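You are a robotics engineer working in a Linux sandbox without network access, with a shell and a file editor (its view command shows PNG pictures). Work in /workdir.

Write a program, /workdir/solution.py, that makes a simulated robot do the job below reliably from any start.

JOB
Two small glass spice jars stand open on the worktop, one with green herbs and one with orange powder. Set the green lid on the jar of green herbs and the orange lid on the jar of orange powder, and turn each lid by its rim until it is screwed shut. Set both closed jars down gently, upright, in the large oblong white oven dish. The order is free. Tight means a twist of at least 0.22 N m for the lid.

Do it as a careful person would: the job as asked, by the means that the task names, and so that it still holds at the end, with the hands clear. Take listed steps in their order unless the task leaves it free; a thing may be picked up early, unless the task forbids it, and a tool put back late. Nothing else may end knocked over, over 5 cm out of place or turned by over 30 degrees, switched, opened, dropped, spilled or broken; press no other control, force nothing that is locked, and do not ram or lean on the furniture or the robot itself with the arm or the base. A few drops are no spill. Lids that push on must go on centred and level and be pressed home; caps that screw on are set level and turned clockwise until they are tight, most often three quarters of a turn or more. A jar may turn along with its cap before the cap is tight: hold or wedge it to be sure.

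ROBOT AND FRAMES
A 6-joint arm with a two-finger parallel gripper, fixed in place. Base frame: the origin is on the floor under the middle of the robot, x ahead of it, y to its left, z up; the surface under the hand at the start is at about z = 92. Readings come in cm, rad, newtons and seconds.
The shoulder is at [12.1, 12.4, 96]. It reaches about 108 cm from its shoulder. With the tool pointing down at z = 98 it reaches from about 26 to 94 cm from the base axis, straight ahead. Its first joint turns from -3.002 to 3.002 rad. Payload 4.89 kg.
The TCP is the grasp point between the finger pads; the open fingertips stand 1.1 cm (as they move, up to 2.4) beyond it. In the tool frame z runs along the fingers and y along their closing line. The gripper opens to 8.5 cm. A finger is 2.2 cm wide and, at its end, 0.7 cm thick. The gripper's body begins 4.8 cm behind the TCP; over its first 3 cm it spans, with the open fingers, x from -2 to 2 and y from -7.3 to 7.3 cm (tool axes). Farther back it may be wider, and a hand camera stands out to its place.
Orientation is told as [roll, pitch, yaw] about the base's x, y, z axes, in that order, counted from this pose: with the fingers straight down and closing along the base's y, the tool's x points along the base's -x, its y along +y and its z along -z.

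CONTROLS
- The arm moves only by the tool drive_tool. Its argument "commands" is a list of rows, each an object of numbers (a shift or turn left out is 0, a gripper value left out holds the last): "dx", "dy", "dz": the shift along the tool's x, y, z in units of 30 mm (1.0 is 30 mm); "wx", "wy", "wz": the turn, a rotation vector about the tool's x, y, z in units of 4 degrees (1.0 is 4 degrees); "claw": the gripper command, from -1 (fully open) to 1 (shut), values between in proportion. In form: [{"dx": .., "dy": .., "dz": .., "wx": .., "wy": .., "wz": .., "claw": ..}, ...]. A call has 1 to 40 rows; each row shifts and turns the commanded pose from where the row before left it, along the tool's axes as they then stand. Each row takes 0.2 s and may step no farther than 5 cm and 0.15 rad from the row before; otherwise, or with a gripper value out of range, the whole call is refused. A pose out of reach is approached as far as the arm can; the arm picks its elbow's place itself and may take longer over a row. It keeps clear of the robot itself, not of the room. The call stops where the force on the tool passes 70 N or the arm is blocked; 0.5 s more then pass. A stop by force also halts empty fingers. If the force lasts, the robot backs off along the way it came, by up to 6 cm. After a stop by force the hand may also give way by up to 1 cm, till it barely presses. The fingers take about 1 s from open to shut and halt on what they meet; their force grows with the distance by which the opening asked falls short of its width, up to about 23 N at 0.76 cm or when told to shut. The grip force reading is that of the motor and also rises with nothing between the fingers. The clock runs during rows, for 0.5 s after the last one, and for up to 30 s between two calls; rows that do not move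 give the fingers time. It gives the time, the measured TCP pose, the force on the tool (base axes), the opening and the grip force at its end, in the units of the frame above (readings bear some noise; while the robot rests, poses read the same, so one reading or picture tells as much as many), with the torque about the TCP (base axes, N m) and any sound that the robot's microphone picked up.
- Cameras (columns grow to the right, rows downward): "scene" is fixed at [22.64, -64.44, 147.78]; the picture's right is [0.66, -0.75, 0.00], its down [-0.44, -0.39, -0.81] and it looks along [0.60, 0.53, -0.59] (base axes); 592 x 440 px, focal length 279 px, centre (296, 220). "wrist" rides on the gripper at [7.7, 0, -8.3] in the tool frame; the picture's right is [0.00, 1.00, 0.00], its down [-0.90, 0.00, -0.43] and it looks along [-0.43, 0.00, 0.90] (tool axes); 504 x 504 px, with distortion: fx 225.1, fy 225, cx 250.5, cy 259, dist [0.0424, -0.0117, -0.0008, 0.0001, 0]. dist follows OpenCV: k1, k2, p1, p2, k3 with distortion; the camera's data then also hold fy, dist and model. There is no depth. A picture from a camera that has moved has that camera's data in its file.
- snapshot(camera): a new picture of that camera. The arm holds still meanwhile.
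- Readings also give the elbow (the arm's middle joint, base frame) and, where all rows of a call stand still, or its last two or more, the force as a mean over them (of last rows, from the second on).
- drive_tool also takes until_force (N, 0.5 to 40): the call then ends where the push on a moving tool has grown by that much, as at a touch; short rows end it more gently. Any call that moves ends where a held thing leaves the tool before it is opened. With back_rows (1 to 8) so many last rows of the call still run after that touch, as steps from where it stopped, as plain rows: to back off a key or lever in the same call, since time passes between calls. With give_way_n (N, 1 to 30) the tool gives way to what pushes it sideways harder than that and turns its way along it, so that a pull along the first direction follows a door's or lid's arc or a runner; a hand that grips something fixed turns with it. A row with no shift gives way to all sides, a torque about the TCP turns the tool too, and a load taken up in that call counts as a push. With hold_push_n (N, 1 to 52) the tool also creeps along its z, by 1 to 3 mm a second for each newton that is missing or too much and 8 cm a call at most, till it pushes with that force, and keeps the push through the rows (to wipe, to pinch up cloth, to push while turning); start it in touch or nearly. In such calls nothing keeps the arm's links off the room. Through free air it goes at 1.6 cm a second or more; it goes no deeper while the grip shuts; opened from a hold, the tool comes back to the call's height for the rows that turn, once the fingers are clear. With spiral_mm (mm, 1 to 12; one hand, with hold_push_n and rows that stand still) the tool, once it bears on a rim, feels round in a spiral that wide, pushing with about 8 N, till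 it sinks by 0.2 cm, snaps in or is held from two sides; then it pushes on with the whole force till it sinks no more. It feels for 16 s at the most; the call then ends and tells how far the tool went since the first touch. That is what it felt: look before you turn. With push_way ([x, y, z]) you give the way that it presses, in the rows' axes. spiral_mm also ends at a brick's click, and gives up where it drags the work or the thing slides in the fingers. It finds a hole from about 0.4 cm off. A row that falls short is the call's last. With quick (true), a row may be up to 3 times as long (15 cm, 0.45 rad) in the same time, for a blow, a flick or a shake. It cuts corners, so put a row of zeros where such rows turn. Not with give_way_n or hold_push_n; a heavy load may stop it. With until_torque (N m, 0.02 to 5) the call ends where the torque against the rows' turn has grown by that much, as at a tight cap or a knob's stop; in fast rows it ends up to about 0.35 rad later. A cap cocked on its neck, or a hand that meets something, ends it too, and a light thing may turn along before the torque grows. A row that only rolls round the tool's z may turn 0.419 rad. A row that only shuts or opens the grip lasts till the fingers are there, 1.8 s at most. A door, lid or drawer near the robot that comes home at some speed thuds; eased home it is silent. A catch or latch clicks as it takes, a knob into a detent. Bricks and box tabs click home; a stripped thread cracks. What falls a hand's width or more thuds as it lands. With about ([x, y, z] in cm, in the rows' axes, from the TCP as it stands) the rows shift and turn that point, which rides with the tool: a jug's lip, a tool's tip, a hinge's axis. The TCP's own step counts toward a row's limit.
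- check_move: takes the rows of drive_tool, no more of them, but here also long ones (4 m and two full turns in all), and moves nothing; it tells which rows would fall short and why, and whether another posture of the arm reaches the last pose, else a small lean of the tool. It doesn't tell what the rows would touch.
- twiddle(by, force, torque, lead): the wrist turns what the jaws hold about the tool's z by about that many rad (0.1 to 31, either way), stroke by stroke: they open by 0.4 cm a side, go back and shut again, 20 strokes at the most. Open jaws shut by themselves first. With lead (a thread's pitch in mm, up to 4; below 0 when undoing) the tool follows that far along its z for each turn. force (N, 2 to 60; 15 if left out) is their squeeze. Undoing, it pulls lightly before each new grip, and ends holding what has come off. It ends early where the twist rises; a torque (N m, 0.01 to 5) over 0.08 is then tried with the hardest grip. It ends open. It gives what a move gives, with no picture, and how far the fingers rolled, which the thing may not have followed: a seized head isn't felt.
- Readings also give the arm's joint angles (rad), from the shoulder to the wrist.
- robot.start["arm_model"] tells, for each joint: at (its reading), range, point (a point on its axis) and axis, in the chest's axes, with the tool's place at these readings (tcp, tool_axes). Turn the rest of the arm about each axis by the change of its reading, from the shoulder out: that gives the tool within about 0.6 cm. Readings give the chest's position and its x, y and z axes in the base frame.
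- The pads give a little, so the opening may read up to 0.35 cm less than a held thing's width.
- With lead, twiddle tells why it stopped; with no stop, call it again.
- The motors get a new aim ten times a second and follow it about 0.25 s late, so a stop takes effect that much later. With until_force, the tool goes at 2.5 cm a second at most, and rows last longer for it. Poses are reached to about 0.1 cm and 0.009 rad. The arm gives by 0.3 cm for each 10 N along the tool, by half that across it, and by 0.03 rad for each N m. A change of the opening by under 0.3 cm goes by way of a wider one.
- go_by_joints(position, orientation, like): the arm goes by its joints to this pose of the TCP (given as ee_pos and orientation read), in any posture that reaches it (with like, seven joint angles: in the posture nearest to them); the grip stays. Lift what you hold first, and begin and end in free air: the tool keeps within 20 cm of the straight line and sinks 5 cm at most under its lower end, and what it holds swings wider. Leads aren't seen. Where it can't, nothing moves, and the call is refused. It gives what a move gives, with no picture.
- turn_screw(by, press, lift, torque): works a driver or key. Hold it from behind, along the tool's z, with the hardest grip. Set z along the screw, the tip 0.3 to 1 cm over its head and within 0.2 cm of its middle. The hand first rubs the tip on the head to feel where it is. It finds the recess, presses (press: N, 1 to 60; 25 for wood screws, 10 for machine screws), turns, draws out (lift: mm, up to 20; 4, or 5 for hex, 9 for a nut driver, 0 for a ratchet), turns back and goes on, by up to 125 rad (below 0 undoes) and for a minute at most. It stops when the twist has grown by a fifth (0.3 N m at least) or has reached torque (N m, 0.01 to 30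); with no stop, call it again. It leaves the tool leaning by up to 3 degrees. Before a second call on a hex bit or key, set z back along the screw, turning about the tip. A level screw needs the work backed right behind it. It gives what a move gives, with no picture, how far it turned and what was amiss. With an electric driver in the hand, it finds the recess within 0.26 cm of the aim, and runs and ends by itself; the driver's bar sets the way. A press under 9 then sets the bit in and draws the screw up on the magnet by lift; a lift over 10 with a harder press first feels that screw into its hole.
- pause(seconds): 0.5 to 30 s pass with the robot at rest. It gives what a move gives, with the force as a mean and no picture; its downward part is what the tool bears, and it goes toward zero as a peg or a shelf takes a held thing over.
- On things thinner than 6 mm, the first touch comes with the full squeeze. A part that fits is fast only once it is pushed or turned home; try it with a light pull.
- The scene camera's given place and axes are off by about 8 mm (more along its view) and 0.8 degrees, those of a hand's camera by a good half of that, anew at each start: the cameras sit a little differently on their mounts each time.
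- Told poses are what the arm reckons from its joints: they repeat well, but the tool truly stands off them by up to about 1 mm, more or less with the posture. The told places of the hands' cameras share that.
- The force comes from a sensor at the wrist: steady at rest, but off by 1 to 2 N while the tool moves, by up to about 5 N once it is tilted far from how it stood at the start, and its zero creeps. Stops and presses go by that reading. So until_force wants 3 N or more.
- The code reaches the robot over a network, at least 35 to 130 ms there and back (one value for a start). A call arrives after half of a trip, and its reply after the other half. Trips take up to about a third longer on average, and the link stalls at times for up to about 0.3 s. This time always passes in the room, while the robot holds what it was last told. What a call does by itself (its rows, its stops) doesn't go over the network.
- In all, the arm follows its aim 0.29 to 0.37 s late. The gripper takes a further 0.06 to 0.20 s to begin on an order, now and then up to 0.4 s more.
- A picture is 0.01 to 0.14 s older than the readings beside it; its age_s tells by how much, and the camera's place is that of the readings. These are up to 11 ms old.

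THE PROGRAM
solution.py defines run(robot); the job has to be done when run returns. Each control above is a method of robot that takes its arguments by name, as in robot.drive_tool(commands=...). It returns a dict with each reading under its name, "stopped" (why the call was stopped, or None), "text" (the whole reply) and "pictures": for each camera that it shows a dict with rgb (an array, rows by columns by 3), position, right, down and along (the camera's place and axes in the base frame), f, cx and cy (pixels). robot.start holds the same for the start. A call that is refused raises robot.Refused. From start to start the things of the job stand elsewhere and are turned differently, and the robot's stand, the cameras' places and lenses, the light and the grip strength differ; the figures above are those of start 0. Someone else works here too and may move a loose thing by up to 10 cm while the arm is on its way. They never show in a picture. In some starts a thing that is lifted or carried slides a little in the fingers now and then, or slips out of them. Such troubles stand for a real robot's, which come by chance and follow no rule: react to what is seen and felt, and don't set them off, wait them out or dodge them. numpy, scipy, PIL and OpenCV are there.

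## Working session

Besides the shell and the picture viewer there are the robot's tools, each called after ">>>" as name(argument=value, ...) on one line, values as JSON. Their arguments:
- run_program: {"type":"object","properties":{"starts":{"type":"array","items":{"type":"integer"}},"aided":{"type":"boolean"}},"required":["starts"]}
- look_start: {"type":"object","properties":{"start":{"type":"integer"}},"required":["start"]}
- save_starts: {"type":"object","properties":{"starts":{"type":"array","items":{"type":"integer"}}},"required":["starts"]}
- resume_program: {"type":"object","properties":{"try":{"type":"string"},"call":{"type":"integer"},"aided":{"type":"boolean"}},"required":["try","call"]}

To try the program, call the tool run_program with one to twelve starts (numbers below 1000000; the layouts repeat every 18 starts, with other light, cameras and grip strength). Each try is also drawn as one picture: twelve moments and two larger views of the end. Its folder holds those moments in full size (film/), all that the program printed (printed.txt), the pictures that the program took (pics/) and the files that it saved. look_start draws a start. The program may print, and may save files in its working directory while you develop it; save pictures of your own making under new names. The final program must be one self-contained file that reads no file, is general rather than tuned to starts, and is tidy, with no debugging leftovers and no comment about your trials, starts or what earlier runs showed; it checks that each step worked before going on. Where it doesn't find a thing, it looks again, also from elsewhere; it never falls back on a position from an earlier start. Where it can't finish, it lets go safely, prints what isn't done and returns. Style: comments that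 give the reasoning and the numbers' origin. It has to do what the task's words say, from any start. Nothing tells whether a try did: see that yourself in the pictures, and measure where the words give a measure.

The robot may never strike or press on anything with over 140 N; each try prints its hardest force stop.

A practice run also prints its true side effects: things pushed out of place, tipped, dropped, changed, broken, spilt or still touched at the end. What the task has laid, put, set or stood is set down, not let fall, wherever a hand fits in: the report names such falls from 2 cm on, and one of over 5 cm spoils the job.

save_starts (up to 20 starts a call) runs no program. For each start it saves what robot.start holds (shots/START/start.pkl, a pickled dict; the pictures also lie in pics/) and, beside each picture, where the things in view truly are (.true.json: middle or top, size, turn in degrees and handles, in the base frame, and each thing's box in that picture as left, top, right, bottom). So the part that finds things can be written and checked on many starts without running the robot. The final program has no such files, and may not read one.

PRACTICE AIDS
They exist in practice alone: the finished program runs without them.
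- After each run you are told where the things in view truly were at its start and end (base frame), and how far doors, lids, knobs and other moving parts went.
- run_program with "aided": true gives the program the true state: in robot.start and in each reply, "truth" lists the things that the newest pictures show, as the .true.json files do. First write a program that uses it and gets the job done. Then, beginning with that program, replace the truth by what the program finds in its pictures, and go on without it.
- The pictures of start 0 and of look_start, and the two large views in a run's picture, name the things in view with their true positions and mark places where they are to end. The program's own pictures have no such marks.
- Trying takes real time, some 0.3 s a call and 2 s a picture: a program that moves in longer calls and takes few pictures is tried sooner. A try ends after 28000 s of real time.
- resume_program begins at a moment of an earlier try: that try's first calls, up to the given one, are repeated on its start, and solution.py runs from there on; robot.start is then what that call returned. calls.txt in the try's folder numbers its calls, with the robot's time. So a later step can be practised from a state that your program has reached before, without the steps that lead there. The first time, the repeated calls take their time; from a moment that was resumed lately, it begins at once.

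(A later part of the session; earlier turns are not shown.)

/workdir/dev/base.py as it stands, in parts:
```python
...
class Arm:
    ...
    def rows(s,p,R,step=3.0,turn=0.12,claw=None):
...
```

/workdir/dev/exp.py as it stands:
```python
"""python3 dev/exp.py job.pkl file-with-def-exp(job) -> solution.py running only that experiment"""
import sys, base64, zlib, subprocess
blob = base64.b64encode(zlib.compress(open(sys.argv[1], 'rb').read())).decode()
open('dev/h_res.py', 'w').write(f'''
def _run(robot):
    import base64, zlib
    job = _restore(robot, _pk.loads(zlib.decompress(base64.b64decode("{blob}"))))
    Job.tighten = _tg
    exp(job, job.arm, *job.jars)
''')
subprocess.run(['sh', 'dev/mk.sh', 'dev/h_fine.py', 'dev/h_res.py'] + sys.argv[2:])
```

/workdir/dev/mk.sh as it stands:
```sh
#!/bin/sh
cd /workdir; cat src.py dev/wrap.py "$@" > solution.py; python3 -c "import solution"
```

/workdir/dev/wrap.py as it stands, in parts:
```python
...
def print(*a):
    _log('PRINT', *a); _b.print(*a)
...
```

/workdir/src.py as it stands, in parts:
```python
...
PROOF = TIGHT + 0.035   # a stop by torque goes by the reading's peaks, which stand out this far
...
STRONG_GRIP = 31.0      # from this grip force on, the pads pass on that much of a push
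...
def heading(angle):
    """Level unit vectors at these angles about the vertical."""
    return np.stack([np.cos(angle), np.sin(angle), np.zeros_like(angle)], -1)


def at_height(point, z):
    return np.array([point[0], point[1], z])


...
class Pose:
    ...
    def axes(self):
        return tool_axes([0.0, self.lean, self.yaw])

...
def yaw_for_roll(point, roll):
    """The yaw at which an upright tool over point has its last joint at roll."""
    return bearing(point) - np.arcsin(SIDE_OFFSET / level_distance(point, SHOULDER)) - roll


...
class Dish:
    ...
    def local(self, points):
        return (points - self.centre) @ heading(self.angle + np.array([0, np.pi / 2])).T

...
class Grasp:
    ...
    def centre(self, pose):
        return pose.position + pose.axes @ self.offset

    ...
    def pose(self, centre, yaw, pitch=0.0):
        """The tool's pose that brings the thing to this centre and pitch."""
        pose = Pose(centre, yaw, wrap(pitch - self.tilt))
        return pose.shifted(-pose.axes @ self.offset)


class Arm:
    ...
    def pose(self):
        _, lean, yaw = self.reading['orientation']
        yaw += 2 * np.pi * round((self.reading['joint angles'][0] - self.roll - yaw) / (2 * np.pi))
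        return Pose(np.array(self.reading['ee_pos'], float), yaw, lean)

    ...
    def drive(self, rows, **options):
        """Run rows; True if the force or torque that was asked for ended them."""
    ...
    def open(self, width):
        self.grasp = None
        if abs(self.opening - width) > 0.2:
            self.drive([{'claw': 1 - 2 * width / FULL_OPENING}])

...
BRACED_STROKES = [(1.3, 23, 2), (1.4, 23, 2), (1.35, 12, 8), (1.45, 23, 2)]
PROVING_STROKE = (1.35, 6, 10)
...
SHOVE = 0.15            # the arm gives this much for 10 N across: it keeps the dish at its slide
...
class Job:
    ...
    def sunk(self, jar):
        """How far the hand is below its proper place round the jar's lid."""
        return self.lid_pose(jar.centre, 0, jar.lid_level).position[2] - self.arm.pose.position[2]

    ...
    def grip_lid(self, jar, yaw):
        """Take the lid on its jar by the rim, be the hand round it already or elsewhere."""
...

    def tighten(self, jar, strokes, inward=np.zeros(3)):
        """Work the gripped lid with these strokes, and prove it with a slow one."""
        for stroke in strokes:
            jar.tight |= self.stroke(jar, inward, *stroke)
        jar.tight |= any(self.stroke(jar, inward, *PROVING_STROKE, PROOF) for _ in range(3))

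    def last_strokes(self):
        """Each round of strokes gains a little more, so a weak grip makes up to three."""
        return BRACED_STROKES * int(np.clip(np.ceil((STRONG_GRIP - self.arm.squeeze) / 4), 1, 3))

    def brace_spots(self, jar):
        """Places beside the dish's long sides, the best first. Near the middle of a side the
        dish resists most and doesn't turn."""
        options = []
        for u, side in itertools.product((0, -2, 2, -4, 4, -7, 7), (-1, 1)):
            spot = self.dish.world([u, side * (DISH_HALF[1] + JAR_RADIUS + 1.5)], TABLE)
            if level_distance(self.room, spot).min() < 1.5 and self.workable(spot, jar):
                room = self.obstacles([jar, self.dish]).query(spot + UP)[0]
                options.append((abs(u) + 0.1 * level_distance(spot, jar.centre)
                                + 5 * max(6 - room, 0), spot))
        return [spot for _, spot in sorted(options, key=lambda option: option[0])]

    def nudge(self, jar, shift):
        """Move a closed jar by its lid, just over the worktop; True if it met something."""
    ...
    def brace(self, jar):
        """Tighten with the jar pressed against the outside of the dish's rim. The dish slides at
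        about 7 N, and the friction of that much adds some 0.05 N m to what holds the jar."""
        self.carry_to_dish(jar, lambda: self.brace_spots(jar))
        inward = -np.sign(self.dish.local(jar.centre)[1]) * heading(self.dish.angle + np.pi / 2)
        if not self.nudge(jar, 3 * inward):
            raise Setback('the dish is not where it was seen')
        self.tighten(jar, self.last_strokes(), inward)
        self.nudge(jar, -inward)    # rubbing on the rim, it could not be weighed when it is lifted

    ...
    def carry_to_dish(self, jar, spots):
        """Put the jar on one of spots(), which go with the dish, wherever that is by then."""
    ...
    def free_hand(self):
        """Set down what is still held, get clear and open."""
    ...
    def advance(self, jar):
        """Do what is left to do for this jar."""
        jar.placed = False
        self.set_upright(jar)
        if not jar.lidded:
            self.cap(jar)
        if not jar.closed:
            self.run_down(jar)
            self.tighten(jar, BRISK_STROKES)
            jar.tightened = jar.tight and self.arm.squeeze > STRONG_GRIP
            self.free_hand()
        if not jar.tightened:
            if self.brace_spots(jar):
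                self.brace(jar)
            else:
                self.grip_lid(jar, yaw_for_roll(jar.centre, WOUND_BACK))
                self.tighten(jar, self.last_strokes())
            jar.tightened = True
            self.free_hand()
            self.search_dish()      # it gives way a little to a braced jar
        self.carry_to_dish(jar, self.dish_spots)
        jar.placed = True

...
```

```bash
cd /workdir && for n in 030 031 032 025; do echo "## $n"; tail -22 runs/${n}_start36/solution.py | cut -c1-220; done; head -3 runs/031_start36/calls.txt; for n in 023 025 030 031 032; do grep -c . runs/${n}_start36/calls.txt; done
```

```text
## 030
    a.drive([{}] * 4, hold_push_n=2); a.open(5.5)
    p = [t for t in a.reading['truth'] if t['name']=='lid' and np.hypot(*(np.array(t['centre'][:2]) - a.pose.position[:2])) < 3][0]['centre']
    p = at_height(np.array(p), z); a.move(Pose(p, yaw_for_roll(p, -2.0))); a.grip(1.95)
def _run(robot):
    a, d = _base(robot, touch=False)
    for P, deg, rows in PLAN:
        a.drive([{}] * 4, hold_push_n=P); _b.print('pushed', P, a.reading['ft_force'][2], a.reading['ee_pos'][2], end=' ')
        _stroke(a, P, deg, rows, 0 * d, f'{deg}x{rows}')
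        _regrip(a, 103.2)
    _fine(a)

def _rel(a):
    t = {x['name'][0]: x for x in a.reading['truth'] if x['name'] in ('lid', 'spice jar') and np.hypot(*(np.array(x['centre'][:2]) - a.pose.position[:2])) < 4}
    return (int((REF - (t['l']['yaw'] - t['s']['yaw'])) % 360), t['s']['tilt']) if len(t) == 2 else None
def _run(robot):
    a = Arm(robot); a.drive([{}]); _b.print(_rel(a))
    for P, deg, rows in PLAN:
        _regrip(a, 103.2)
        a.drive([{}] * 4, hold_push_n=P); _b.print('pushed', P, a.reading['ft_force'][2], a.reading['ee_pos'][2], end=' ')
        _stroke(a, P, deg, rows, 0 * UP, f'{deg}x{rows}')
    _fine(a)
REF=381;PLAN=[(24,23,2),(24,23,2),(28,23,2),(28,23,2),(30,23,2),(32,23,2),(34,23,2)]
## 031
    a.drive([{}] * 4, hold_push_n=2); a.open(5.5)
    p = [t for t in a.reading['truth'] if t['name']=='lid' and np.hypot(*(np.array(t['centre'][:2]) - a.pose.position[:2])) < 3][0]['centre']
    p = at_height(np.array(p), z); a.move(Pose(p, yaw_for_roll(p, -2.0))); a.grip(1.95)
def _run(robot):
    a, d = _base(robot, touch=False)
    for P, deg, rows in PLAN:
        a.drive([{}] * 4, hold_push_n=P); _b.print('pushed', P, a.reading['ft_force'][2], a.reading['ee_pos'][2], end=' ')
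        _stroke(a, P, deg, rows, 0 * d, f'{deg}x{rows}')
        _regrip(a, 103.2)
    _fine(a)

def _rel(a):
    t = {x['name'][0]: x for x in a.reading['truth'] if x['name'] in ('lid', 'spice jar') and np.hypot(*(np.array(x['centre'][:2]) - a.pose.position[:2])) < 4}
    return (int((REF - (t['l']['yaw'] - t['s']['yaw'])) % 360), t['s']['tilt']) if len(t) == 2 else None
def _run(robot):
    a = Arm(robot); a.drive([{}]); _b.print(_rel(a))
    for P, deg, rows in PLAN:
        _regrip(a, 103.2)
        a.drive([{}] * 4, hold_push_n=P); _b.print('pushed', P, a.reading['ft_force'][2], a.reading['ee_pos'][2], end=' ')
        _stroke(a, P, deg, rows, 0 * UP, f'{deg}x{rows}')
    _fine(a)
REF=431;PLAN=[(24,23,2),(24,23,2),(28,23,2),(28,23,2),(30,23,2),(32,23,2),(34,23,2)]
## 032
    a.drive([{}] * 4, hold_push_n=2); a.open(5.5)
    p = [t for t in a.reading['truth'] if t['name']=='lid' and np.hypot(*(np.array(t['centre'][:2]) - a.pose.position[:2])) < 3][0]['centre']
    p = at_height(np.array(p), z); a.move(Pose(p, yaw_for_roll(p, -2.0))); a.grip(1.95)
def _run(robot):
    a, d = _base(robot, touch=False)
    for P, deg, rows in PLAN:
        a.drive([{}] * 4, hold_push_n=P); _b.print('pushed', P, a.reading['ft_force'][2], a.reading['ee_pos'][2], end=' ')
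        _stroke(a, P, deg, rows, 0 * d, f'{deg}x{rows}')
        _regrip(a, 103.2)
    _fine(a)

def _rel(a):
    t = {x['name'][0]: x for x in a.reading['truth'] if x['name'] in ('lid', 'spice jar') and np.hypot(*(np.array(x['centre'][:2]) - a.pose.position[:2])) < 4}
    return (int((REF - (t['l']['yaw'] - t['s']['yaw'])) % 360), t['s']['tilt']) if len(t) == 2 else None
def _run(robot):
    a = Arm(robot); a.drive([{}]); _b.print(_rel(a))
    for P, deg, rows in PLAN:
        _regrip(a, 103.2)
        a.drive([{}] * 4, hold_push_n=P); _b.print('pushed', P, a.reading['ft_force'][2], a.reading['ee_pos'][2], end=' ')
        _stroke(a, P, deg, rows, 0 * UP, f'{deg}x{rows}')
    _fine(a)
REF=381;PLAN=[(28,23,2),(28,23,2),(28,23,1),(28,23,1),(32,23,2),(32,23,2),(34,23,2)]
## 025
    a.move(a.pose.shifted(UP))
    spot = _D.world([0, -14.5], z + 1); y = yaw_for_roll(spot, -2.7)
    a.move(Pose(spot, y)); a.move(Pose(at_height(spot, z + .3), y), 1); a.feel(a.pose.shifted(3 * d))
    a.feel(a.pose.shifted(-1 * UP)); _b.print(_rel(a)); return a, d
def _run(robot):
    a, d = _base(robot, touch=TOUCHD)
    a.drive([{}] * 4, hold_push_n=P_)
    for k in range(N_): _stroke(a, P_, DEG_, ROWS_, CREEP_ * d)
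    _fine(a)

def _regrip(a, z, back=True):
    a.drive([{}] * 4, hold_push_n=2); a.open(5.5)
    p = [t for t in a.reading['truth'] if t['name']=='lid' and np.hypot(*(np.array(t['centre'][:2]) - a.pose.position[:2])) < 3][0]['centre']
    p = at_height(np.array(p), z); a.move(Pose(p, yaw_for_roll(p, -2.0))); a.grip(1.95)
def _run(robot):
    a, d = _base(robot, touch=False)
    for P, deg, rows in PLAN:
        a.drive([{}] * 4, hold_push_n=P); _b.print('pushed', P, a.reading['ft_force'][2], a.reading['ee_pos'][2], end=' ')
        _stroke(a, P, deg, rows, 0 * d, f'{deg}x{rows}')
        _regrip(a, 103.2)
    _fine(a)
PLAN=[(28,3,6),(28,6,5),(28,10,4),(28,14,4),(28,18,4),(28,23,4),(28,23,4),(28,23,4)]
1 2.9 s drive_tool
2 3.8 s drive_tool
3 3.9 s snapshot
74
118
102
193
157
```

```bash
cd /workdir && python3 - <<'E'
s=open('src.py').read()
old=s[s.index("    def tighten(self, jar, strokes"):s.index("    def brace_spots(self, jar):")]
new='''    def tighten(self, jar, strokes, inward=np.zeros(3)):
        """Work the gripped lid with these strokes, and prove it with a slow one if need be."""
        for stroke in strokes:
            jar.tight |= self.stroke(jar, inward, *stroke)
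        jar.tight = jar.tight or any(self.stroke(jar, inward, *PROVING_STROKE, PROOF)
                                     for _ in range(2))

    def tighten_fully(self, jar, inward=np.zeros(3)):
        """Each round of strokes gains a little more. A weak grip makes up to three in any case,
        and up to five while the lid hasn't been felt to take the torque."""
        needed = min((STRONG_GRIP - self.arm.squeeze) / 4, 3)
        for rounds in range(1, 6):
            self.tighten(jar, BRACED_STROKES, inward)
            if jar.tight and rounds >= needed:
                return

'''
s=s.replace(old,new)
s=s.replace("self.tighten(jar, self.last_strokes(), inward)","self.tighten_fully(jar, inward)")
s=s.replace("self.tighten(jar, self.last_strokes())","self.tighten_fully(jar)")
open('src.py','w').write(s)
E
grep -n "last_strokes\|tighten_fully" src.py; sh dev/mk.sh
```

```text
1283:    def tighten_fully(self, jar, inward=np.zeros(3)):
1321:        self.tighten_fully(jar, inward)
1421:                self.tighten_fully(jar)
```

>>> run_program(starts=[200,207,108,54,114], aided=true)

```text
start 200: the program ran to its end; ended at 953 s after 573 calls; force stops 0; side effects: none; picture: runs/079_start200/film.png
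truly, at the start (base frame, cm): spice jar middle [84.5, -17.0, 97.0], turned 89.0 degrees; spice jar middle [56.4, -5.4, 97.0], turned -127.0 degrees; oven dish middle [52.1, -35.4, 95.0], turned -93.0 degrees; lid middle [65.0, 9.9, 92.9], turned -45.0 degrees
truly, at the end (base frame, cm): spice jar middle [50.1, -29.9, 97.6], turned 47.0 degrees; spice jar middle [49.9, -39.9, 97.6], turned -142.0 degrees; oven dish middle [50.1, -34.8, 95.0], turned -91.0 degrees; lid middle [49.9, -39.9, 102.1], turned -51.0 degrees; lid middle [50.1, -29.9, 102.1], turned -92.0 degrees; sweet pepper tuna can lid middle [81.8, -57.1, 100.2], turned -51.0 degrees; ring-pull sweet pepper tuna can middle [81.8, -57.1, 98.4], turned -51.0 degrees
truly, parts that move: sweet pepper tuna can ring pull turns from 0 (shut) to 95 (open) degrees: -0 at the start, -0 to -0 on the way, -0 at the end; unsalted corn tuna can ring pull turns from 0 (shut) to 95 (open) degrees: -0 at the start, -0 to -0 on the way, -0 at the end; cutlery drawer slides from 0 (shut) to 400 (open) mm: 0 at the start, 0 to 0 on the way, 0 at the end; towel drawer slides from 0 (shut) to 400 (open) mm: 0 at the start, 0 to 0 on the way, 0 at the end
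[o 255 False G22]
[o 258 False G21]
[o 259 True G21]
[o 260 True G22]
[g 259 False G22]
[g 260 False G22]
[g 261 True G21]
[g 261 True G22]
The jar of orange powder is done.
The jar of green herbs is done.

start 207: the program ran to its end; ended at 1170 s after 705 calls; force stops 0; side effects: none; picture: runs/079_start207/film.png
truly, at the start (base frame, cm): spice jar middle [64.4, -18.4, 97.0], turned 125.0 degrees; spice jar middle [58.8, -6.6, 97.0], turned 175.0 degrees; oven dish middle [41.4, -30.2, 95.0], turned 99.0 degrees; lid middle [65.1, 2.9, 92.9], turned -45.0 degrees; lid middle [81.3, -13.4, 92.9], turned -45.0 degrees
truly, at the end (base frame, cm): spice jar middle [37.8, -24.8, 97.6], turned -68.0 degrees; spice jar middle [39.8, -34.7, 97.6], turned 74.0 degrees; oven dish middle [38.7, -29.9, 95.0], turned 101.0 degrees; lid middle [39.8, -34.7, 102.1], turned -132.0 degrees; lid middle [37.8, -24.8, 102.1], turned -89.0 degrees
truly, parts that move: sweet pepper tuna can ring pull turns from 0 (shut) to 95 (open) degrees: -0 at the start, -0 to -0 on the way, -0 at the end
[o 255 False G23]
[o 256 False G22]
[o 256 False G24]
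[o 257 False G24]
[o 258 False G22]
[o 259 False G24]
Trying again: the jar of orange powder has slid in the fingers.
[g 255 True G24]
[g 257 True G24]
[g 259 True G23]
[g 259 True G22]
Trying again: the jar of green herbs has slid in the fingers.
The jar of orange powder is NOT DONE: its lid was not felt to take 0.22 N m.
The jar of green herbs is done.

start 108: the program ran to its end; ended at 1068 s after 641 calls; force stops 0; side effects: none; picture: runs/079_start108/film.png
truly, at the start (base frame, cm): spice jar middle [81.4, -14.1, 97.0], turned -74.0 degrees; spice jar middle [75.0, -2.4, 97.0], turned -159.0 degrees; oven dish middle [64.3, -43.6, 95.0], turned 147.0 degrees
truly, at the end (base frame, cm): spice jar middle [58.6, -42.5, 97.6], turned 90.0 degrees; spice jar middle [67.0, -47.6, 97.6], turned -107.0 degrees; oven dish middle [62.8, -44.9, 95.0], turned 149.0 degrees; lid middle [58.6, -42.5, 102.1], turned -147.0 degrees; lid middle [67.0, -47.6, 102.1], turned 4.0 degrees; sweet pepper tuna can lid middle [92.4, -60.7, 100.2], turned -51.0 degrees; ring-pull sweet pepper tuna can middle [92.4, -60.7, 98.4], turned -51.0 degrees; ring-pull hot pepper tuna can middle [92.4, -60.7, 94.1], turned -47.0 degrees
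truly, parts that move: sweet pepper tuna can ring pull turns from 0 (shut) to 95 (open) degrees: -0 at the start, -0 to -0 on the way, -0 at the end
[o 256 False G20]
Trying again: the jar of orange powder has slid in the fingers.
[o 258 True G21]
[o 259 True G20]
[o 260 True G20]
Trying again: the jar of orange powder has slid in the fingers.
Trying again: the jar of orange powder slipped out of the fingers.
Trying again: the jar of orange powder has slid in the fingers.
Trying again: the jar of orange powder slipped out of the fingers.
[g 256 False G21]
[g 260 True G20]
[g 260 True G21]
[g 260 True G21]
The jar of orange powder is done.
The jar of green herbs is done.

start 54: the program ran to its end; ended at 1156 s after 657 calls; force stops 0; side effects: none; picture: runs/079_start54/film.png
truly, at the start (base frame, cm): spice jar middle [81.4, -14.0, 97.0], turned -74.0 degrees; spice jar middle [75.0, -2.4, 97.0], turned -159.0 degrees; oven dish middle [64.4, -43.5, 95.0], turned 147.0 degrees; lid middle [75.7, 6.4, 92.9], turned -45.0 degrees
truly, at the end (base frame, cm): spice jar middle [57.8, -42.8, 97.6], turned -94.0 degrees; spice jar middle [66.6, -47.8, 97.6], turned -69.0 degrees; oven dish middle [62.3, -45.4, 95.0], turned 150.0 degrees; lid middle [66.6, -47.8, 102.1], turned 55.0 degrees; lid middle [57.8, -42.8, 102.1], turned -76.0 degrees; sweet pepper tuna can lid middle [92.4, -60.6, 100.2], turned -51.0 degrees; ring-pull sweet pepper tuna can middle [92.4, -60.6, 98.4], turned -51.0 degrees; ring-pull hot pepper tuna can middle [92.5, -60.7, 94.1], turned -47.0 degrees
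truly, parts that move: sweet pepper tuna can ring pull turns from 0 (shut) to 95 (open) degrees: -0 at the start, -0 to -0 on the way, -0 at the end
[o 258 False G19]
Trying again: the jar of orange powder has slid in the fingers.
[o 258 True G19]
[o 258 True G20]
[o 258 True G20]
[g 257 False G20]
Trying again: the jar of green herbs has slid in the fingers.
Trying again: the jar of green herbs slipped out of the fingers.
[g 258 True G20]
[g 258 True G19]
[g 259 True G20]
The jar of orange powder is done.
The jar of green herbs is done.

start 114: the program ran to its end; ended at 888 s after 527 calls; force stops 0; side effects: none; picture: runs/079_start114/film.png
truly, at the start (base frame, cm): spice jar middle [82.6, -22.8, 97.0], turned -158.0 degrees; spice jar middle [80.5, -6.9, 97.0], turned 136.0 degrees; oven dish middle [43.0, -38.6, 95.0], turned -59.0 degrees
truly, at the end (base frame, cm): spice jar middle [43.8, -43.5, 97.6], turned 131.0 degrees; spice jar middle [38.3, -34.9, 97.6], turned -80.0 degrees; oven dish middle [41.2, -39.1, 95.0], turned -57.0 degrees; lid middle [38.3, -34.9, 102.1], turned 121.0 degrees; lid middle [43.8, -43.5, 102.1], turned -103.0 degrees
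truly, parts that move: sweet pepper tuna can ring pull turns from 0 (shut) to 95 (open) degrees: -0 at the start, -0 to -0 on the way, -0 at the end; cutlery drawer slides from 0 (shut) to 400 (open) mm: 0 at the start, 0 to 0 on the way, 0 at the end; towel drawer slides from 0 (shut) to 400 (open) mm: 0 at the start, 0 to 0 on the way, 0 at the end; unsalted corn tuna can ring pull turns from 0 (shut) to 95 (open) degrees: -0 at the start, -0 to -0 on the way, -0 at the end
[o 258 True G23]
[o 258 True G23]
[o 259 True G23]
[o 259 True G23]
[g 257 False G23]
[g 258 True G23]
[g 260 True G23]
The jar of orange powder is done.
The jar of green herbs is done.
```

```bash
cd /workdir && for s in 207 108 54; do echo "#### $s"; grep -n -B14 "PRINT Trying" runs/079_start$s/log.txt | grep -v "rim \|fit_lid\|pinpoint\|plan_" | sed 's/ o -\?[0-9.]* -\?[0-9.]* -\?[0-9.]* / /; s/ M -\?[0-9.]* -\?[0-9.]* -\?[0-9.]* / /; s/  */ /g' | cut -c1-170 | awk '/^--/{print; next} {a[NR]=$0} /PRINT Trying/{for(i=NR-6;i<=NR;i++) if (i in a) print a[i]}' ; done
```

```text
#### 207
462- #349 1 t 597.2 54.26 -29.79 99.69 F 0.6 0.4 -1.1 op 6.73 0.0 j6 2.201 s 54.2 -30.0 97.0 67.0 0 l 54.2 -30.0 101.5 -139.0 0
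463- #350 2 t 598.3 54.28 -29.86 99.11 F 0.9 0.8 -1.0 op 6.73 0.1 j6 2.196 s 54.2 -30.0 97.0 67.0 0 l 54.2 -30.0 101.5 -139.0 0
464- #351 4 t 599.8 54.27 -29.88 99.16 F 0.8 0.3 -0.6 op 6.73 0.0 j6 2.194 s 54.2 -30.0 97.0 67.0 0 l 54.2 -30.0 101.5 -139.0 0
465- = weigh -> 0.61
466- #352 1 t 602.0 54.24 -29.78 99.18 F 0.5 -0.3 -1.1 op 4.28 23.7 j6 2.196 s 54.2 -29.8 97.0 67.0 0 l 54.2 -29.8 101.5 -139.0 0
467- #353 3 t 604.0 54.26 -29.84 101.65 F 0.6 0.5 -0.8 op 3.88 23.9 j6 2.206 s 54.1 -29.8 97.0 65.0 0 l 54.1 -29.8 101.5 -141.0 0
468: PRINT Trying again: the jar of orange powder has slid in the fingers.
--
889- #647 1 t 1078.8 52.74 -28.35 99.68 F 0.5 0.3 0.2 op 6.73 0.1 j6 2.196 s 52.7 -28.5 97.0 -67.0 0 l 52.7 -28.5 101.5 -88.0 0
890- #648 2 t 1080.0 52.72 -28.28 99.07 F 0.9 0.7 0.8 op 6.73 0.1 j6 2.203 s 52.7 -28.5 97.0 -67.0 0 l 52.7 -28.5 101.5 -88.0 0
891- #649 4 t 1081.5 52.71 -28.28 99.08 F 0.7 0.4 1.0 op 6.73 0.0 j6 2.203 s 52.7 -28.5 97.0 -67.0 0 l 52.7 -28.5 101.5 -88.0 0
892- = weigh -> -0.53
893- #650 1 t 1083.8 52.72 -28.28 99.09 F 0.8 0.6 0.9 op 4.15 24.1 j6 2.203 s 52.7 -28.3 97.0 -66.0 0 l 52.7 -28.3 101.5 -88.0 0
894- #651 3 t 1085.3 52.73 -28.36 101.79 F 0.6 0.0 0.3 op 3.88 20.8 j6 2.197 s 52.6 -28.3 97.0 -67.0 1 l 52.6 -28.4 101.5 -88.0 1
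895: PRINT Trying again: the jar of green herbs has slid in the fingers.
#### 108
167- #122 1 t 210.7 75.39 -2.25 99.74 F 0.3 0.6 -0.9 op 6.67 0.0 j6 0.199 s 75.4 -2.4 97.0 -135.0 0 l 75.4 -2.4 101.5 -21.0 0
168- #123 3 t 212.0 75.46 -2.24 99.1 F 0.6 0.8 -0.6 op 6.67 0.1 j6 0.199 s 75.4 -2.4 97.0 -135.0 0 l 75.4 -2.4 101.5 -21.0 0
169- #124 4 t 213.6 75.46 -2.25 99.11 F 0.2 0.7 -0.3 op 6.67 0.0 j6 0.199 s 75.4 -2.4 97.0 -135.0 0 l 75.4 -2.4 101.5 -21.0 0
170- = weigh -> 0.27
171- #125 1 t 215.7 75.44 -2.28 99.13 F 0.3 0.2 -0.8 op 4.25 20.9 j6 0.197 s 75.4 -2.3 97.0 -135.0 0 l 75.4 -2.3 101.5 -20.0 0
172- #126 3 t 217.7 75.45 -2.29 101.76 F 0.1 0.7 -0.4 op 3.88 20.9 j6 0.201 s 75.3 -2.3 97.0 -126.0 1 l 75.4 -2.3 101.5 -12.0 1
173: PRINT Trying again: the jar of orange powder has slid in the fingers.
--
389- #276 1 t 469.4 72.11 -32.9 99.72 F 0.4 0.8 -0.4 op 6.67 0.1 j6 1.4 s 72.1 -33.1 97.0 -106.0 0 l 72.1 -33.1 101.5 5.0 0
390- #277 3 t 470.8 72.14 -32.99 99.09 F 0.2 1.5 0.6 op 6.67 0.0 j6 1.396 s 72.1 -33.1 97.0 -106.0 0 l 72.1 -33.1 101.5 5.0 0
391- #278 4 t 472.2 72.13 -32.98 99.1 F 0.2 1.0 0.6 op 6.67 0.0 j6 1.396 s 72.1 -33.1 97.0 -106.0 0 l 72.1 -33.1 101.5 5.0 0
392- = weigh -> -0.47
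393- #279 1 t 474.2 72.14 -32.99 99.1 F 0.1 1.1 0.6 op 4.19 20.1 j6 1.396 s 72.1 -33.1 97.0 -106.0 0 l 72.1 -33.1 101.5 5.0 0
394- #280 3 t 476.1 72.12 -32.97 101.69 F 0.1 0.8 -2.2 op 3.91 20.5 j6 1.4 s 72.0 -33.1 97.3 -102.0 1 l 72.0 -33.1 101.7 9.0 1
395: PRINT Trying again: the jar of orange powder has slid in the fingers.
395: PRINT Trying again: the jar of orange powder has slid in the fingers.
396- STATE 280
397- #281 1 t 477.0 72.11 -32.95 103.7 F 0.1 0.7 -1.3 op 3.91 21.0 j6 1.4 s 72.0 -33.1 99.3 -102.0 1 l 72.0 -33.1 103.7 9.0 1
398- > put a16
400- #282 1 t 478.2 72.14 -32.97 105.58 F 0.7 1.1 -2.4 op 3.91 20.5 j6 1.4 s 72.0 -33.1 101.2 -102.0 1 l 72.1 -33.1 105.6 9.0 1
401- #283 4 t 480.4 71.98 -24.02 105.63 F 0.3 0.5 -0.1 op 0.0 17.0 j6 1.597 STOP4: held thing left
402: PRINT Trying again: the jar of orange powder slipped out of the fingers.
--
445- #306 1 t 514.3 71.83 -28.0 99.63 F 0.2 0.6 -0.2 op 6.73 0.0 j6 -2.204 s 71.8 -28.1 97.0 -106.0 0 l 71.8 -28.1 101.5 6.0 0
446- #307 2 t 515.4 71.94 -27.89 99.14 F -0.1 0.9 -0.2 op 6.73 0.1 j6 -2.197 s 71.8 -28.1 97.0 -106.0 0 l 71.8 -28.1 101.5 6.0 0
447- #308 4 t 516.9 71.93 -27.9 99.14 F -0.1 0.6 0.1 op 6.73 0.1 j6 -2.197 s 71.8 -28.1 97.0 -106.0 0 l 71.8 -28.1 101.5 6.0 0
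448- = weigh -> -0.31
449- #309 1 t 519.0 71.93 -27.9 99.14 F -0.3 0.5 -0.3 op 4.19 20.5 j6 -2.197 s 71.9 -28.0 97.0 -105.0 0 l 71.9 -28.0 101.5 6.0 0
450- #310 3 t 521.1 71.93 -27.99 101.66 F 0.1 0.3 -0.3 op 3.88 20.3 j6 -2.196 s 71.9 -28.1 97.0 -103.0 0 l 71.9 -28.1 101.5 8.0 0
451: PRINT Trying again: the jar of orange powder has slid in the fingers.
--
510- #345 3 t 573.6 72.03 -24.0 101.09 F 0.2 1.2 -1.7 op 4.15 20.6 j6 1.993 s 71.9 -24.0 99.1 -100.0 0 l 71.9 -24.1 103.5 11.0 0
511- #346 4 t 575.1 72.02 -23.99 101.1 F 0.0 1.3 -2.2 op 4.15 21.0 j6 1.993 s 71.9 -24.0 99.1 -100.0 0 l 71.9 -24.1 103.5 11.0 0
512- = weigh 1 -> 2.12
513- = bears_jar -0.14 True -> True
514- < pick True
516- #347 3 t 577.6 71.95 -23.97 107.54 F 0.2 0.9 0.2 op 0.0 14.4 j6 1.995 STOP3: held thing left s 71.1 -23.1 97.0 -103.0 0 l 71.1 -23.1 101.5 8.0 0
517: PRINT Trying again: the jar of orange powder slipped out of the fingers.
#### 54
184- #137 1 t 239.3 75.09 -2.29 99.72 F 0.0 0.0 0.5 op 6.66 0.0 j6 -0.805 s 75.3 -2.4 97.0 -119.0 0 l 75.3 -2.4 101.5 5.0 0
185- #138 3 t 240.7 75.13 -2.34 99.06 F 0.3 0.2 0.1 op 6.66 0.0 j6 -0.794 s 75.3 -2.4 97.0 -119.0 0 l 75.3 -2.4 101.5 5.0 0
186- #139 4 t 242.3 75.13 -2.33 99.06 F 0.0 0.1 0.1 op 6.66 0.1 j6 -0.794 s 75.3 -2.4 97.0 -119.0 0 l 75.3 -2.4 101.5 5.0 0
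187- = weigh -> -0.37
188- #140 1 t 244.4 75.14 -2.35 99.08 F -0.1 0.3 0.8 op 4.28 19.6 j6 -0.794 s 75.2 -2.3 97.0 -119.0 0 l 75.2 -2.3 101.5 5.0 0
189- #141 3 t 245.8 75.02 -2.35 101.71 F 0.0 0.3 -0.3 op 3.88 8.5 j6 -0.803 s 75.1 -2.3 97.0 -121.0 0 l 75.1 -2.3 101.5 4.0 0
190: PRINT Trying again: the jar of orange powder has slid in the fingers.
--
566- #400 1 t 707.7 81.51 -14.14 99.75 F -0.8 0.5 0.2 op 6.73 0.1 j6 0.4 s 81.6 -14.3 97.0 -48.0 0 l 81.6 -14.3 101.5 -30.0 0
567- #401 3 t 709.1 81.52 -14.15 99.04 F -0.6 0.7 0.3 op 6.73 0.0 j6 0.4 s 81.6 -14.3 97.0 -48.0 0 l 81.6 -14.3 101.5 -30.0 0
568- #402 4 t 710.7 81.52 -14.15 99.05 F -0.2 0.6 0.5 op 6.73 0.1 j6 0.4 s 81.6 -14.3 97.0 -48.0 0 l 81.6 -14.3 101.5 -30.0 0
569- = weigh -> -0.46
570- #403 1 t 713.0 81.52 -14.15 99.05 F -0.5 0.7 0.4 op 4.28 19.3 j6 0.4 s 81.6 -14.3 97.0 -48.0 0 l 81.6 -14.3 101.5 -30.0 0
571- #404 3 t 715.0 81.43 -14.17 101.69 F -0.7 0.7 -1.0 op 3.88 20.1 j6 0.394 s 81.6 -14.3 97.0 -54.0 1 l 81.5 -14.3 101.5 -36.0 1
572: PRINT Trying again: the jar of green herbs has slid in the fingers.
--
629- #439 2 t 771.7 75.06 -15.11 101.14 F -0.4 0.3 -0.8 op 4.28 19.9 j6 -1.997 s 75.1 -15.2 99.0 -61.0 0 l 75.1 -15.2 103.5 -42.0 0
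630- #440 4 t 773.3 75.05 -15.11 101.14 F -0.7 0.4 -0.8 op 4.28 20.0 j6 -1.997 s 75.1 -15.2 99.0 -61.0 0 l 75.1 -15.2 103.5 -42.0 0
631- = weigh 1 -> 0.78
632- = bears_jar -0.60 True -> True
633- < pick True
635- #441 3 t 775.9 75.09 -15.1 107.6 F -0.9 0.5 -0.3 op 0.0 15.3 j6 -1.997 STOP3: held thing left
636: PRINT Trying again: the jar of green herbs slipped out of the fingers.
```

```bash
cd /workdir && awk '/> brace/{b++} b==1' runs/079_start207/log.txt | sed -n '1,260p' | grep "hold_pu=[23][0-9]\|PRINT\|> tighten" | sed 's/ o -\?[0-9.]* -\?[0-9.]* -\?[0-9.]* / /; s/  */ /g; s/ j6 [-0-9.]*//' | cut -c1-170
```

```text
 > tighten <jar of orange powder [ 54.24 -28.16 97.2 ] ax[0. 0. 1.]> [[1.30,23,2],[1.40,23,2],[1.35,12,8]] [-0.99 -0.15 0. ]
 #145 4 hold_pu=31.20 t 248.4 54.27 -28.19 103.39 F 3.8 1.5 25.6 M 0.06 -0.08 0.01 op 3.84 24.0 s 54.4 -28.3 97.0 -131.0 1 l 54.3 -28.3 101.5 27.0 1
 #146 2 hold_pu=31.20 t 249.6 54.27 -28.37 103.16 F 3.6 -1.5 26.1 M -0.11 -0.02 0.25 op 3.88 24.0 s 54.2 -28.6 97.0 -173.0 0 l 54.2 -28.6 101.5 -16.0 0
 #147 4 hold_pu=33.60 t 251.1 54.23 -28.34 102.91 F 7.0 -1.3 28.0 M -0.04 -0.05 0.07 op 3.88 24.3 s 54.2 -28.6 97.0 -174.0 0 l 54.1 -28.6 101.5 -16.0 0
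 #148 2 hold_pu=33.60 t 252.4 54.02 -28.3 102.51 F 1.4 -0.3 27.0 M 0.11 0.12 0.24 op 3.88 23.8 s 53.8 -28.4 97.0 142.0 0 l 53.8 -28.4 101.5 -61.0 0
 #155 4 hold_pu=32.13 t 265.1 53.9 -28.33 102.58 F 0.1 1.8 20.6 M 0.02 0.02 0.04 op 3.88 24.1 s 53.8 -28.4 97.0 141.0 0 l 53.8 -28.4 101.5 -61.0 0
 #156 8 hold_pu=32.13 t 267.4 53.92 -28.41 101.64 F 0.3 -0.4 31.4 M 0.05 -0.02 0.23 op 3.88 23.5 s 53.9 -28.4 97.0 58.0 0 l 53.9 -28.4 101.5 -145.0 0
 #161 4 hold_pu=33.78 t 277.2 53.8 -28.46 102.98 F -0.4 2.8 28.1 M 0.08 0.07 0.05 op 3.84 23.7 s 53.8 -28.4 97.0 57.0 0 l 53.8 -28.4 101.5 -146.0 0
 #162 2 hold_pu=33.78 t 278.4 53.82 -28.51 102.58 F 1.6 -0.1 27.0 M 0.08 0.02 0.23 op 3.84 23.9 s 53.9 -28.5 97.0 12.0 0 l 53.9 -28.5 101.5 169.0 0
 #164 4 hold_pu=21.42 t 282.3 53.88 -28.52 101.9 F -0.5 0.6 11.7 M 0.07 0.01 0.05 op 3.84 10.2 s 53.9 -28.5 97.0 11.0 0 l 53.9 -28.5 101.5 168.0 0
 #169 4 hold_pu=32.27 t 290.3 53.85 -28.5 103.01 F 3.7 1.6 27.7 M -0.01 -0.05 0.03 op 3.88 23.5 s 53.9 -28.5 97.0 11.0 1 l 53.8 -28.5 101.5 168.0 1
 #170 10 hold_pu=32.27 until_t=0.23 t 292.8 53.8 -28.55 101.71 F 0.8 -0.4 1.8 M 0.05 0.0 -0.01 op 3.84 24.3 STOP7: torque grew by s 53.8 -28.6 97.0 -10.0 0 l 53.8 -28.6 1
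 #174 4 hold_pu=32.00 t 299.5 53.75 -28.55 102.85 F 3.1 1.2 25.4 M 0.04 -0.03 0.02 op 3.91 23.1 s 53.8 -28.6 97.0 -9.0 0 l 53.8 -28.6 101.4 148.0 0
 #175 10 hold_pu=32.00 until_t=0.24 t 301.5 53.8 -28.59 101.85 F 0.4 0.5 0.4 M 0.03 0.04 0.0 op 3.84 21.6 STOP5: torque grew by s 53.8 -28.6 97.0 -15.0 0 l 53.8 -28.6 101
 PRINT [o 256 False G22]
 > tighten <jar of orange powder [ 53.8 -28.59 97.2 ] ax[0. 0. 1.]> [[1.30,23,2],[1.40,23,2],[1.35,12,8]] [-0.99 -0.15 0. ]
 #179 4 hold_pu=30.16 t 307.0 53.78 -28.68 103.17 F 0.2 1.9 27.0 M 0.14 0.04 0.01 op 3.88 24.0 s 53.8 -28.6 97.0 -15.0 0 l 53.8 -28.6 101.5 142.0 0
 #180 2 hold_pu=30.16 t 308.3 53.77 -28.7 102.82 F 0.2 0.6 25.6 M 0.05 -0.02 0.22 op 3.88 24.0 s 53.8 -28.7 97.0 -58.0 0 l 53.8 -28.7 101.5 98.0 0
 #181 4 hold_pu=33.60 t 309.8 53.66 -28.72 102.12 F 3.4 0.6 27.5 M 0.1 -0.03 0.06 op 3.88 23.7 s 53.8 -28.7 97.0 -59.0 0 l 53.8 -28.7 101.5 98.0 0
 #182 2 hold_pu=33.60 t 310.9 53.7 -28.8 101.62 F 2.8 -1.4 23.3 M -0.07 -0.03 0.22 op 3.88 23.8 s 53.8 -28.9 97.0 -102.0 0 l 53.8 -28.9 101.5 54.0 0
 #187 4 hold_pu=31.46 t 321.2 53.6 -28.76 102.91 F 6.0 -1.2 28.2 M -0.05 -0.23 0.02 op 3.88 23.4 s 53.8 -28.7 97.0 -98.0 2 l 53.6 -28.7 101.5 58.0 2
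 #188 8 hold_pu=31.46 t 323.5 53.46 -28.73 101.77 F 1.7 0.0 21.4 M 0.01 -0.01 0.16 op 3.88 23.9 s 53.6 -28.8 97.0 175.0 0 l 53.6 -28.8 101.5 -28.0 0
 #193 4 hold_pu=33.93 t 333.7 53.45 -28.78 102.72 F 5.3 -1.3 25.0 M 0.0 -0.07 0.0 op 3.91 24.2 s 53.5 -28.8 97.0 175.0 1 l 53.5 -28.8 101.5 -29.0 1
 #194 2 hold_pu=33.93 t 335.1 53.38 -28.78 102.23 F 1.8 -2.1 25.2 M 0.1 -0.06 0.24 op 3.84 24.0 s 53.4 -28.8 97.0 139.0 0 l 53.4 -28.8 101.5 -65.0 0
 #199 4 hold_pu=31.32 t 343.9 53.32 -28.73 102.91 F 4.4 0.4 27.4 M 0.01 -0.06 0.03 op 3.88 23.4 s 53.4 -28.7 97.0 138.0 1 l 53.3 -28.7 101.5 -65.0 1
 #200 10 hold_pu=31.32 until_t=0.22 t 346.1 53.25 -28.8 101.77 F 0.1 0.1 -0.1 M -0.01 0.03 0.01 op 3.88 23.9 STOP4: torque grew by s 53.3 -28.7 97.1 127.0 0 l 53.3 -28.8 
 #204 4 hold_pu=32.54 t 352.2 53.31 -28.88 102.77 F 0.8 0.9 23.7 M 0.08 0.05 -0.05 op 3.88 23.9 s 53.4 -28.8 97.0 127.0 0 l 53.4 -28.8 101.5 -77.0 0
 #205 10 hold_pu=32.54 until_t=0.26 t 355.3 53.29 -28.99 101.66 F 0.3 0.1 1.1 M 0.06 0.01 -0.01 op 3.84 23.9 STOP6: torque grew by s 53.4 -29.0 97.0 109.0 0 l 53.4 -29.0 
 PRINT [o 256 False G24]
 > tighten <jar of orange powder [ 53.29 -28.99 97.2 ] ax[0. 0. 1.]> [[1.30,23,2],[1.40,23,2],[1.35,12,8]] [-0.99 -0.15 0. ]
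 #209 4 hold_pu=30.16 t 361.4 53.29 -29.01 103.0 F 3.3 0.7 27.3 M 0.08 0.0 0.04 op 3.84 23.6 s 53.4 -29.0 97.0 109.0 0 l 53.3 -29.0 101.5 -95.0 0
 #210 2 hold_pu=30.16 t 362.6 53.3 -29.06 102.68 F 1.9 0.1 24.0 M 0.1 0.02 0.18 op 3.84 23.6 s 53.4 -29.1 97.0 65.0 0 l 53.3 -29.1 101.5 -139.0 0
 #212 4 hold_pu=21.84 t 366.5 53.33 -29.06 101.9 F 0.2 -0.3 11.1 M 0.06 0.09 0.05 op 3.84 9.5 s 53.4 -29.1 97.0 64.0 0 l 53.4 -29.0 101.5 -140.0 0
 #217 4 hold_pu=33.04 t 374.5 53.29 -29.04 102.85 F 3.3 0.1 25.0 M 0.03 -0.03 0.03 op 3.88 23.6 s 53.4 -29.0 97.0 63.0 0 l 53.3 -29.0 101.5 -140.0 0
 #218 2 hold_pu=33.04 t 375.7 53.2 -29.06 102.38 F 2.5 -0.4 23.4 M 0.1 0.08 0.24 op 3.88 24.0 s 53.3 -29.1 97.0 21.0 0 l 53.3 -29.1 101.5 177.0 0
 #225 4 hold_pu=30.64 t 388.0 53.17 -29.1 102.93 F 3.3 0.4 25.4 M 0.03 -0.1 -0.02 op 3.88 23.7 s 53.3 -29.0 97.0 22.0 1 l 53.2 -29.1 101.5 179.0 1
 #226 8 hold_pu=30.64 t 390.3 53.09 -29.16 102.0 F 1.1 -1.0 26.3 M -0.01 0.03 0.17 op 3.84 23.1 s 53.2 -29.3 97.0 -61.0 0 l 53.2 -29.3 101.5 95.0 0
 #231 4 hold_pu=34.36 t 399.9 53.03 -29.22 102.46 F 5.2 -3.5 21.3 M -0.02 -0.16 0.03 op 3.88 23.6 s 53.1 -29.2 97.0 -64.0 1 l 53.1 -29.1 101.5 92.0 1
 #232 2 hold_pu=34.36 t 401.1 52.94 -29.16 101.96 F 2.2 -1.0 23.5 M 0.07 -0.01 0.21 op 3.88 23.8 s 53.1 -29.1 97.0 -105.0 0 l 53.1 -29.1 101.5 51.0 0
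 #237 4 hold_pu=32.13 t 409.9 53.02 -29.13 102.79 F 3.2 1.0 27.2 M 0.11 -0.04 -0.03 op 3.88 23.1 s 53.2 -29.0 97.0 -102.0 0 l 53.1 -29.0 101.5 54.0 0
 #238 10 hold_pu=32.13 until_t=0.26 t 412.9 52.88 -29.21 101.66 F -0.2 -0.7 1.4 M -0.01 -0.01 -0.01 op 3.88 23.4 STOP7: torque grew by s 53.1 -29.1 97.0 -120.0 0 l 53.1 -
 #242 4 hold_pu=32.54 t 418.8 52.98 -29.26 102.92 F -1.1 0.5 27.5 M 0.13 0.1 0.09 op 3.88 24.2 s 53.1 -29.1 97.0 -121.0 0 l 53.1 -29.1 101.5 36.0 0
 #243 10 hold_pu=32.54 until_t=0.17 t 421.9 53.01 -29.28 101.51 F 0.2 -0.9 1.0 M 0.01 0.01 -0.02 op 3.88 23.9 STOP9: torque grew by s 53.2 -29.3 97.0 -153.0 0 l 53.2 -29.
 PRINT [o 257 False G24]
 > tighten <jar of orange powder [ 53.01 -29.28 97.2 ] ax[0. 0. 1.]> [[1.30,23,2],[1.40,23,2],[1.35,12,8]] [-0.99 -0.15 0. ]
 #247 4 hold_pu=31.72 t 428.1 53.09 -29.38 102.94 F 0.9 0.4 27.4 M 0.08 0.06 -0.04 op 3.88 24.2 s 53.2 -29.2 97.0 -153.0 0 l 53.2 -29.3 101.5 3.0 0
 #248 2 hold_pu=31.72 t 429.3 53.06 -29.37 102.56 F -1.2 0.6 25.8 M 0.07 -0.01 0.19 op 3.88 23.4 s 53.2 -29.4 97.0 166.0 0 l 53.2 -29.4 101.5 -38.0 0
 #255 4 hold_pu=33.04 t 440.6 53.13 -29.45 102.85 F 1.5 -0.2 24.8 M 0.07 0.01 0.06 op 3.88 24.0 s 53.2 -29.4 97.0 166.0 0 l 53.2 -29.4 101.5 -38.0 0
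 #256 2 hold_pu=33.04 t 441.8 53.11 -29.43 102.33 F -0.1 -0.2 22.9 M 0.05 -0.04 0.17 op 3.88 24.2 s 53.2 -29.4 97.0 121.0 0 l 53.2 -29.4 101.5 -83.0 0
 #263 4 hold_pu=31.59 t 454.1 53.11 -29.5 102.85 F 0.3 0.7 26.9 M 0.12 0.08 -0.01 op 3.91 23.9 s 53.2 -29.4 97.0 121.0 0 l 53.2 -29.4 101.4 -83.0 0
 #264 8 hold_pu=31.59 t 456.4 53.21 -29.55 101.66 F 0.0 1.0 27.2 M 0.06 -0.05 0.18 op 3.84 22.3 s 53.3 -29.6 97.0 40.0 0 l 53.3 -29.6 101.5 -165.0 0
 #269 4 hold_pu=34.95 t 465.6 53.22 -29.62 102.49 F -1.6 1.2 22.6 M 0.09 0.08 0.03 op 3.88 23.5 s 53.2 -29.6 97.0 39.0 0 l 53.2 -29.6 101.5 -166.0 0
 #270 2 hold_pu=34.95 t 466.8 53.17 -29.61 101.76 F -0.3 -0.5 19.4 M 0.03 0.1 0.17 op 3.88 24.0 s 53.2 -29.6 97.0 -3.0 0 l 53.2 -29.6 101.5 153.0 0
 #275 4 hold_pu=31.86 t 475.6 53.14 -29.62 102.62 F 1.3 0.6 23.9 M 0.06 0.08 -0.06 op 3.88 23.5 s 53.2 -29.6 97.0 -3.0 0 l 53.1 -29.6 101.5 153.0 0
 #276 10 hold_pu=31.86 until_t=0.26 t 477.3 53.15 -29.67 102.01 F 0.0 -0.2 -0.5 M 0.02 0.01 -0.01 op 3.84 21.7 STOP4: torque grew by s 53.2 -29.7 97.0 -9.0 0 l 53.2 -29.7
 #280 4 hold_pu=30.78 t 483.4 53.21 -29.66 102.9 F -1.2 0.8 24.3 M 0.11 0.19 0.02 op 3.91 24.1 s 53.2 -29.7 97.0 -9.0 0 l 53.2 -29.7 101.5 146.0 0
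 #281 10 hold_pu=30.78 until_t=0.24 t 485.9 53.27 -29.74 101.7 F 0.6 -0.2 1.0 M 0.03 0.03 0.0 op 3.84 22.0 STOP6: torque grew by s 53.2 -29.8 97.0 -22.0 0 l 53.2 -29.7 10
 PRINT [o 258 False G22]
 > tighten <jar of orange powder [ 53.27 -29.74 97.2 ] ax[0. 0. 1.]> [[1.30,23,2],[1.40,23,2],[1.35,12,8]] [-0.99 -0.15 0. ]
 #285 4 hold_pu=30.68 t 492.2 53.22 -29.81 102.97 F -0.2 2.9 27.3 M 0.11 0.19 -0.04 op 3.88 23.2 s 53.2 -29.8 97.0 -22.0 0 l 53.2 -29.8 101.5 133.0 0
 #286 2 hold_pu=30.68 t 493.4 53.18 -29.85 102.71 F -0.3 -0.4 27.2 M 0.02 0.05 0.18 op 3.84 23.5 s 53.2 -29.9 97.0 -65.0 0 l 53.2 -29.9 101.5 90.0 0
 #288 4 hold_pu=20.72 t 496.8 53.22 -29.89 102.08 F -0.7 0.7 11.7 M 0.04 0.04 0.01 op 3.84 10.6 s 53.2 -29.9 97.0 -65.0 0 l 53.2 -29.9 101.5 90.0 0
 #293 4 hold_pu=32.48 t 505.2 53.24 -29.87 102.93 F -1.8 1.3 26.5 M 0.02 0.11 0.02 op 3.88 23.7 s 53.2 -29.9 97.0 -66.0 0 l 53.2 -29.9 101.4 90.0 0
 #294 2 hold_pu=32.48 t 506.4 53.29 -29.96 102.45 F 0.6 0.6 22.1 M 0.08 0.04 0.18 op 3.88 23.6 s 53.3 -30.0 97.0 -109.0 0 l 53.3 -30.0 101.5 46.0 0
 #301 4 hold_pu=32.27 t 517.7 53.21 -30.02 102.58 F 0.2 0.9 22.0 M 0.13 0.1 -0.03 op 3.91 23.9 s 53.3 -30.0 97.0 -109.0 0 l 53.3 -30.0 101.4 46.0 0
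 #302 8 hold_pu=32.27 t 520.0 53.24 -30.09 101.72 F 0.1 1.5 31.1 M 0.04 0.01 0.22 op 3.84 23.7 s 53.3 -30.1 97.0 167.0 0 l 53.3 -30.1 101.5 -37.0 0
 #307 4 hold_pu=34.22 t 529.6 53.16 -30.12 102.52 F 5.3 0.3 22.8 M -0.03 -0.14 0.04 op 3.88 23.9 s 53.3 -30.1 97.0 168.0 1 l 53.2 -30.1 101.5 -37.0 1
 #308 2 hold_pu=34.22 t 530.8 53.04 -30.12 101.83 F 4.6 -0.9 20.8 M -0.01 0.01 0.21 op 3.88 23.4 s 53.2 -30.1 97.0 129.0 0 l 53.2 -30.1 101.5 -77.0 0
```

```bash
cd /workdir && ls runs/079_start207/job_*.pkl && cat > dev/e8.py <<'E'

def exp(job, a, O, G):
    job.free_hand()
    job.carry_to_dish(O, lambda: job.brace_spots(O))
    inward = -np.sign(job.dish.local(O.centre)[1]) * heading(job.dish.angle + np.pi / 2)
    job.nudge(O, 3 * inward)
    def stroke(share, deg, n, creep):
        job.grip_lid(O, yaw_for_roll(O.centre, -1.8)); push = share * a.squeeze
        dx, dy, _ = (a.pose.axes.T @ (SHOVE * inward) / 3 / 4).tolist()
        a.drive([{'dx': dx, 'dy': dy}] * 4, hold_push_n=push)
        left = np.clip(a.twist, 0, 0.08); p = a.pose; rows = []
        for k in range(n):
            dx, dy, _ = (replace(p, yaw=p.yaw - np.radians(deg * k)).axes.T @ (creep * inward) / 3).tolist()
            rows.append({'wz': deg / 4, 'dx': dx, 'dy': dy})
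        took = a.drive(rows, hold_push_n=push, until_torque=float(PROOF - left))
        O.centre = at_height(a.pose.position, O.centre[2])
        return took and job.sunk(O) < 1.0
    V = [(1.35, 6, 10, 0), (1.15, 6, 10, 0), (1.15, 6, 10, 0.025), (1.25, 6, 10, 0.025)]
    R = {v: [] for v in V}
    rng = np.random.default_rng(2)
    for k in range(7):
        for i in rng.permutation(len(V)):
            v = V[i]; c = O.centre
            ok = stroke(*v)
            R[v].append((ok, bool(a.reading['stopped']), job.sunk(O), (O.centre - c) @ inward, a.twist))
    for v in V: print(v, np.mean(R[v], 0).round(2), [int(r[0]) for r in R[v]])
    job.free_hand()
E
grep -n "STATE" runs/079_start207/log.txt | head -3
```

```text
runs/079_start207/job_102.pkl
runs/079_start207/job_22.pkl
runs/079_start207/job_325.pkl
runs/079_start207/job_353.pkl
runs/079_start207/job_397.pkl
runs/079_start207/job_494.pkl
runs/079_start207/job_623.pkl
runs/079_start207/job_651.pkl
runs/079_start207/job_695.pkl
runs/079_start207/job_704.pkl
25: STATE 22
138: STATE 102
423: STATE 325
```

```bash
cd /workdir && python3 dev/exp.py runs/079_start207/job_102.pkl dev/e8.py
```

```text
(no output)
```

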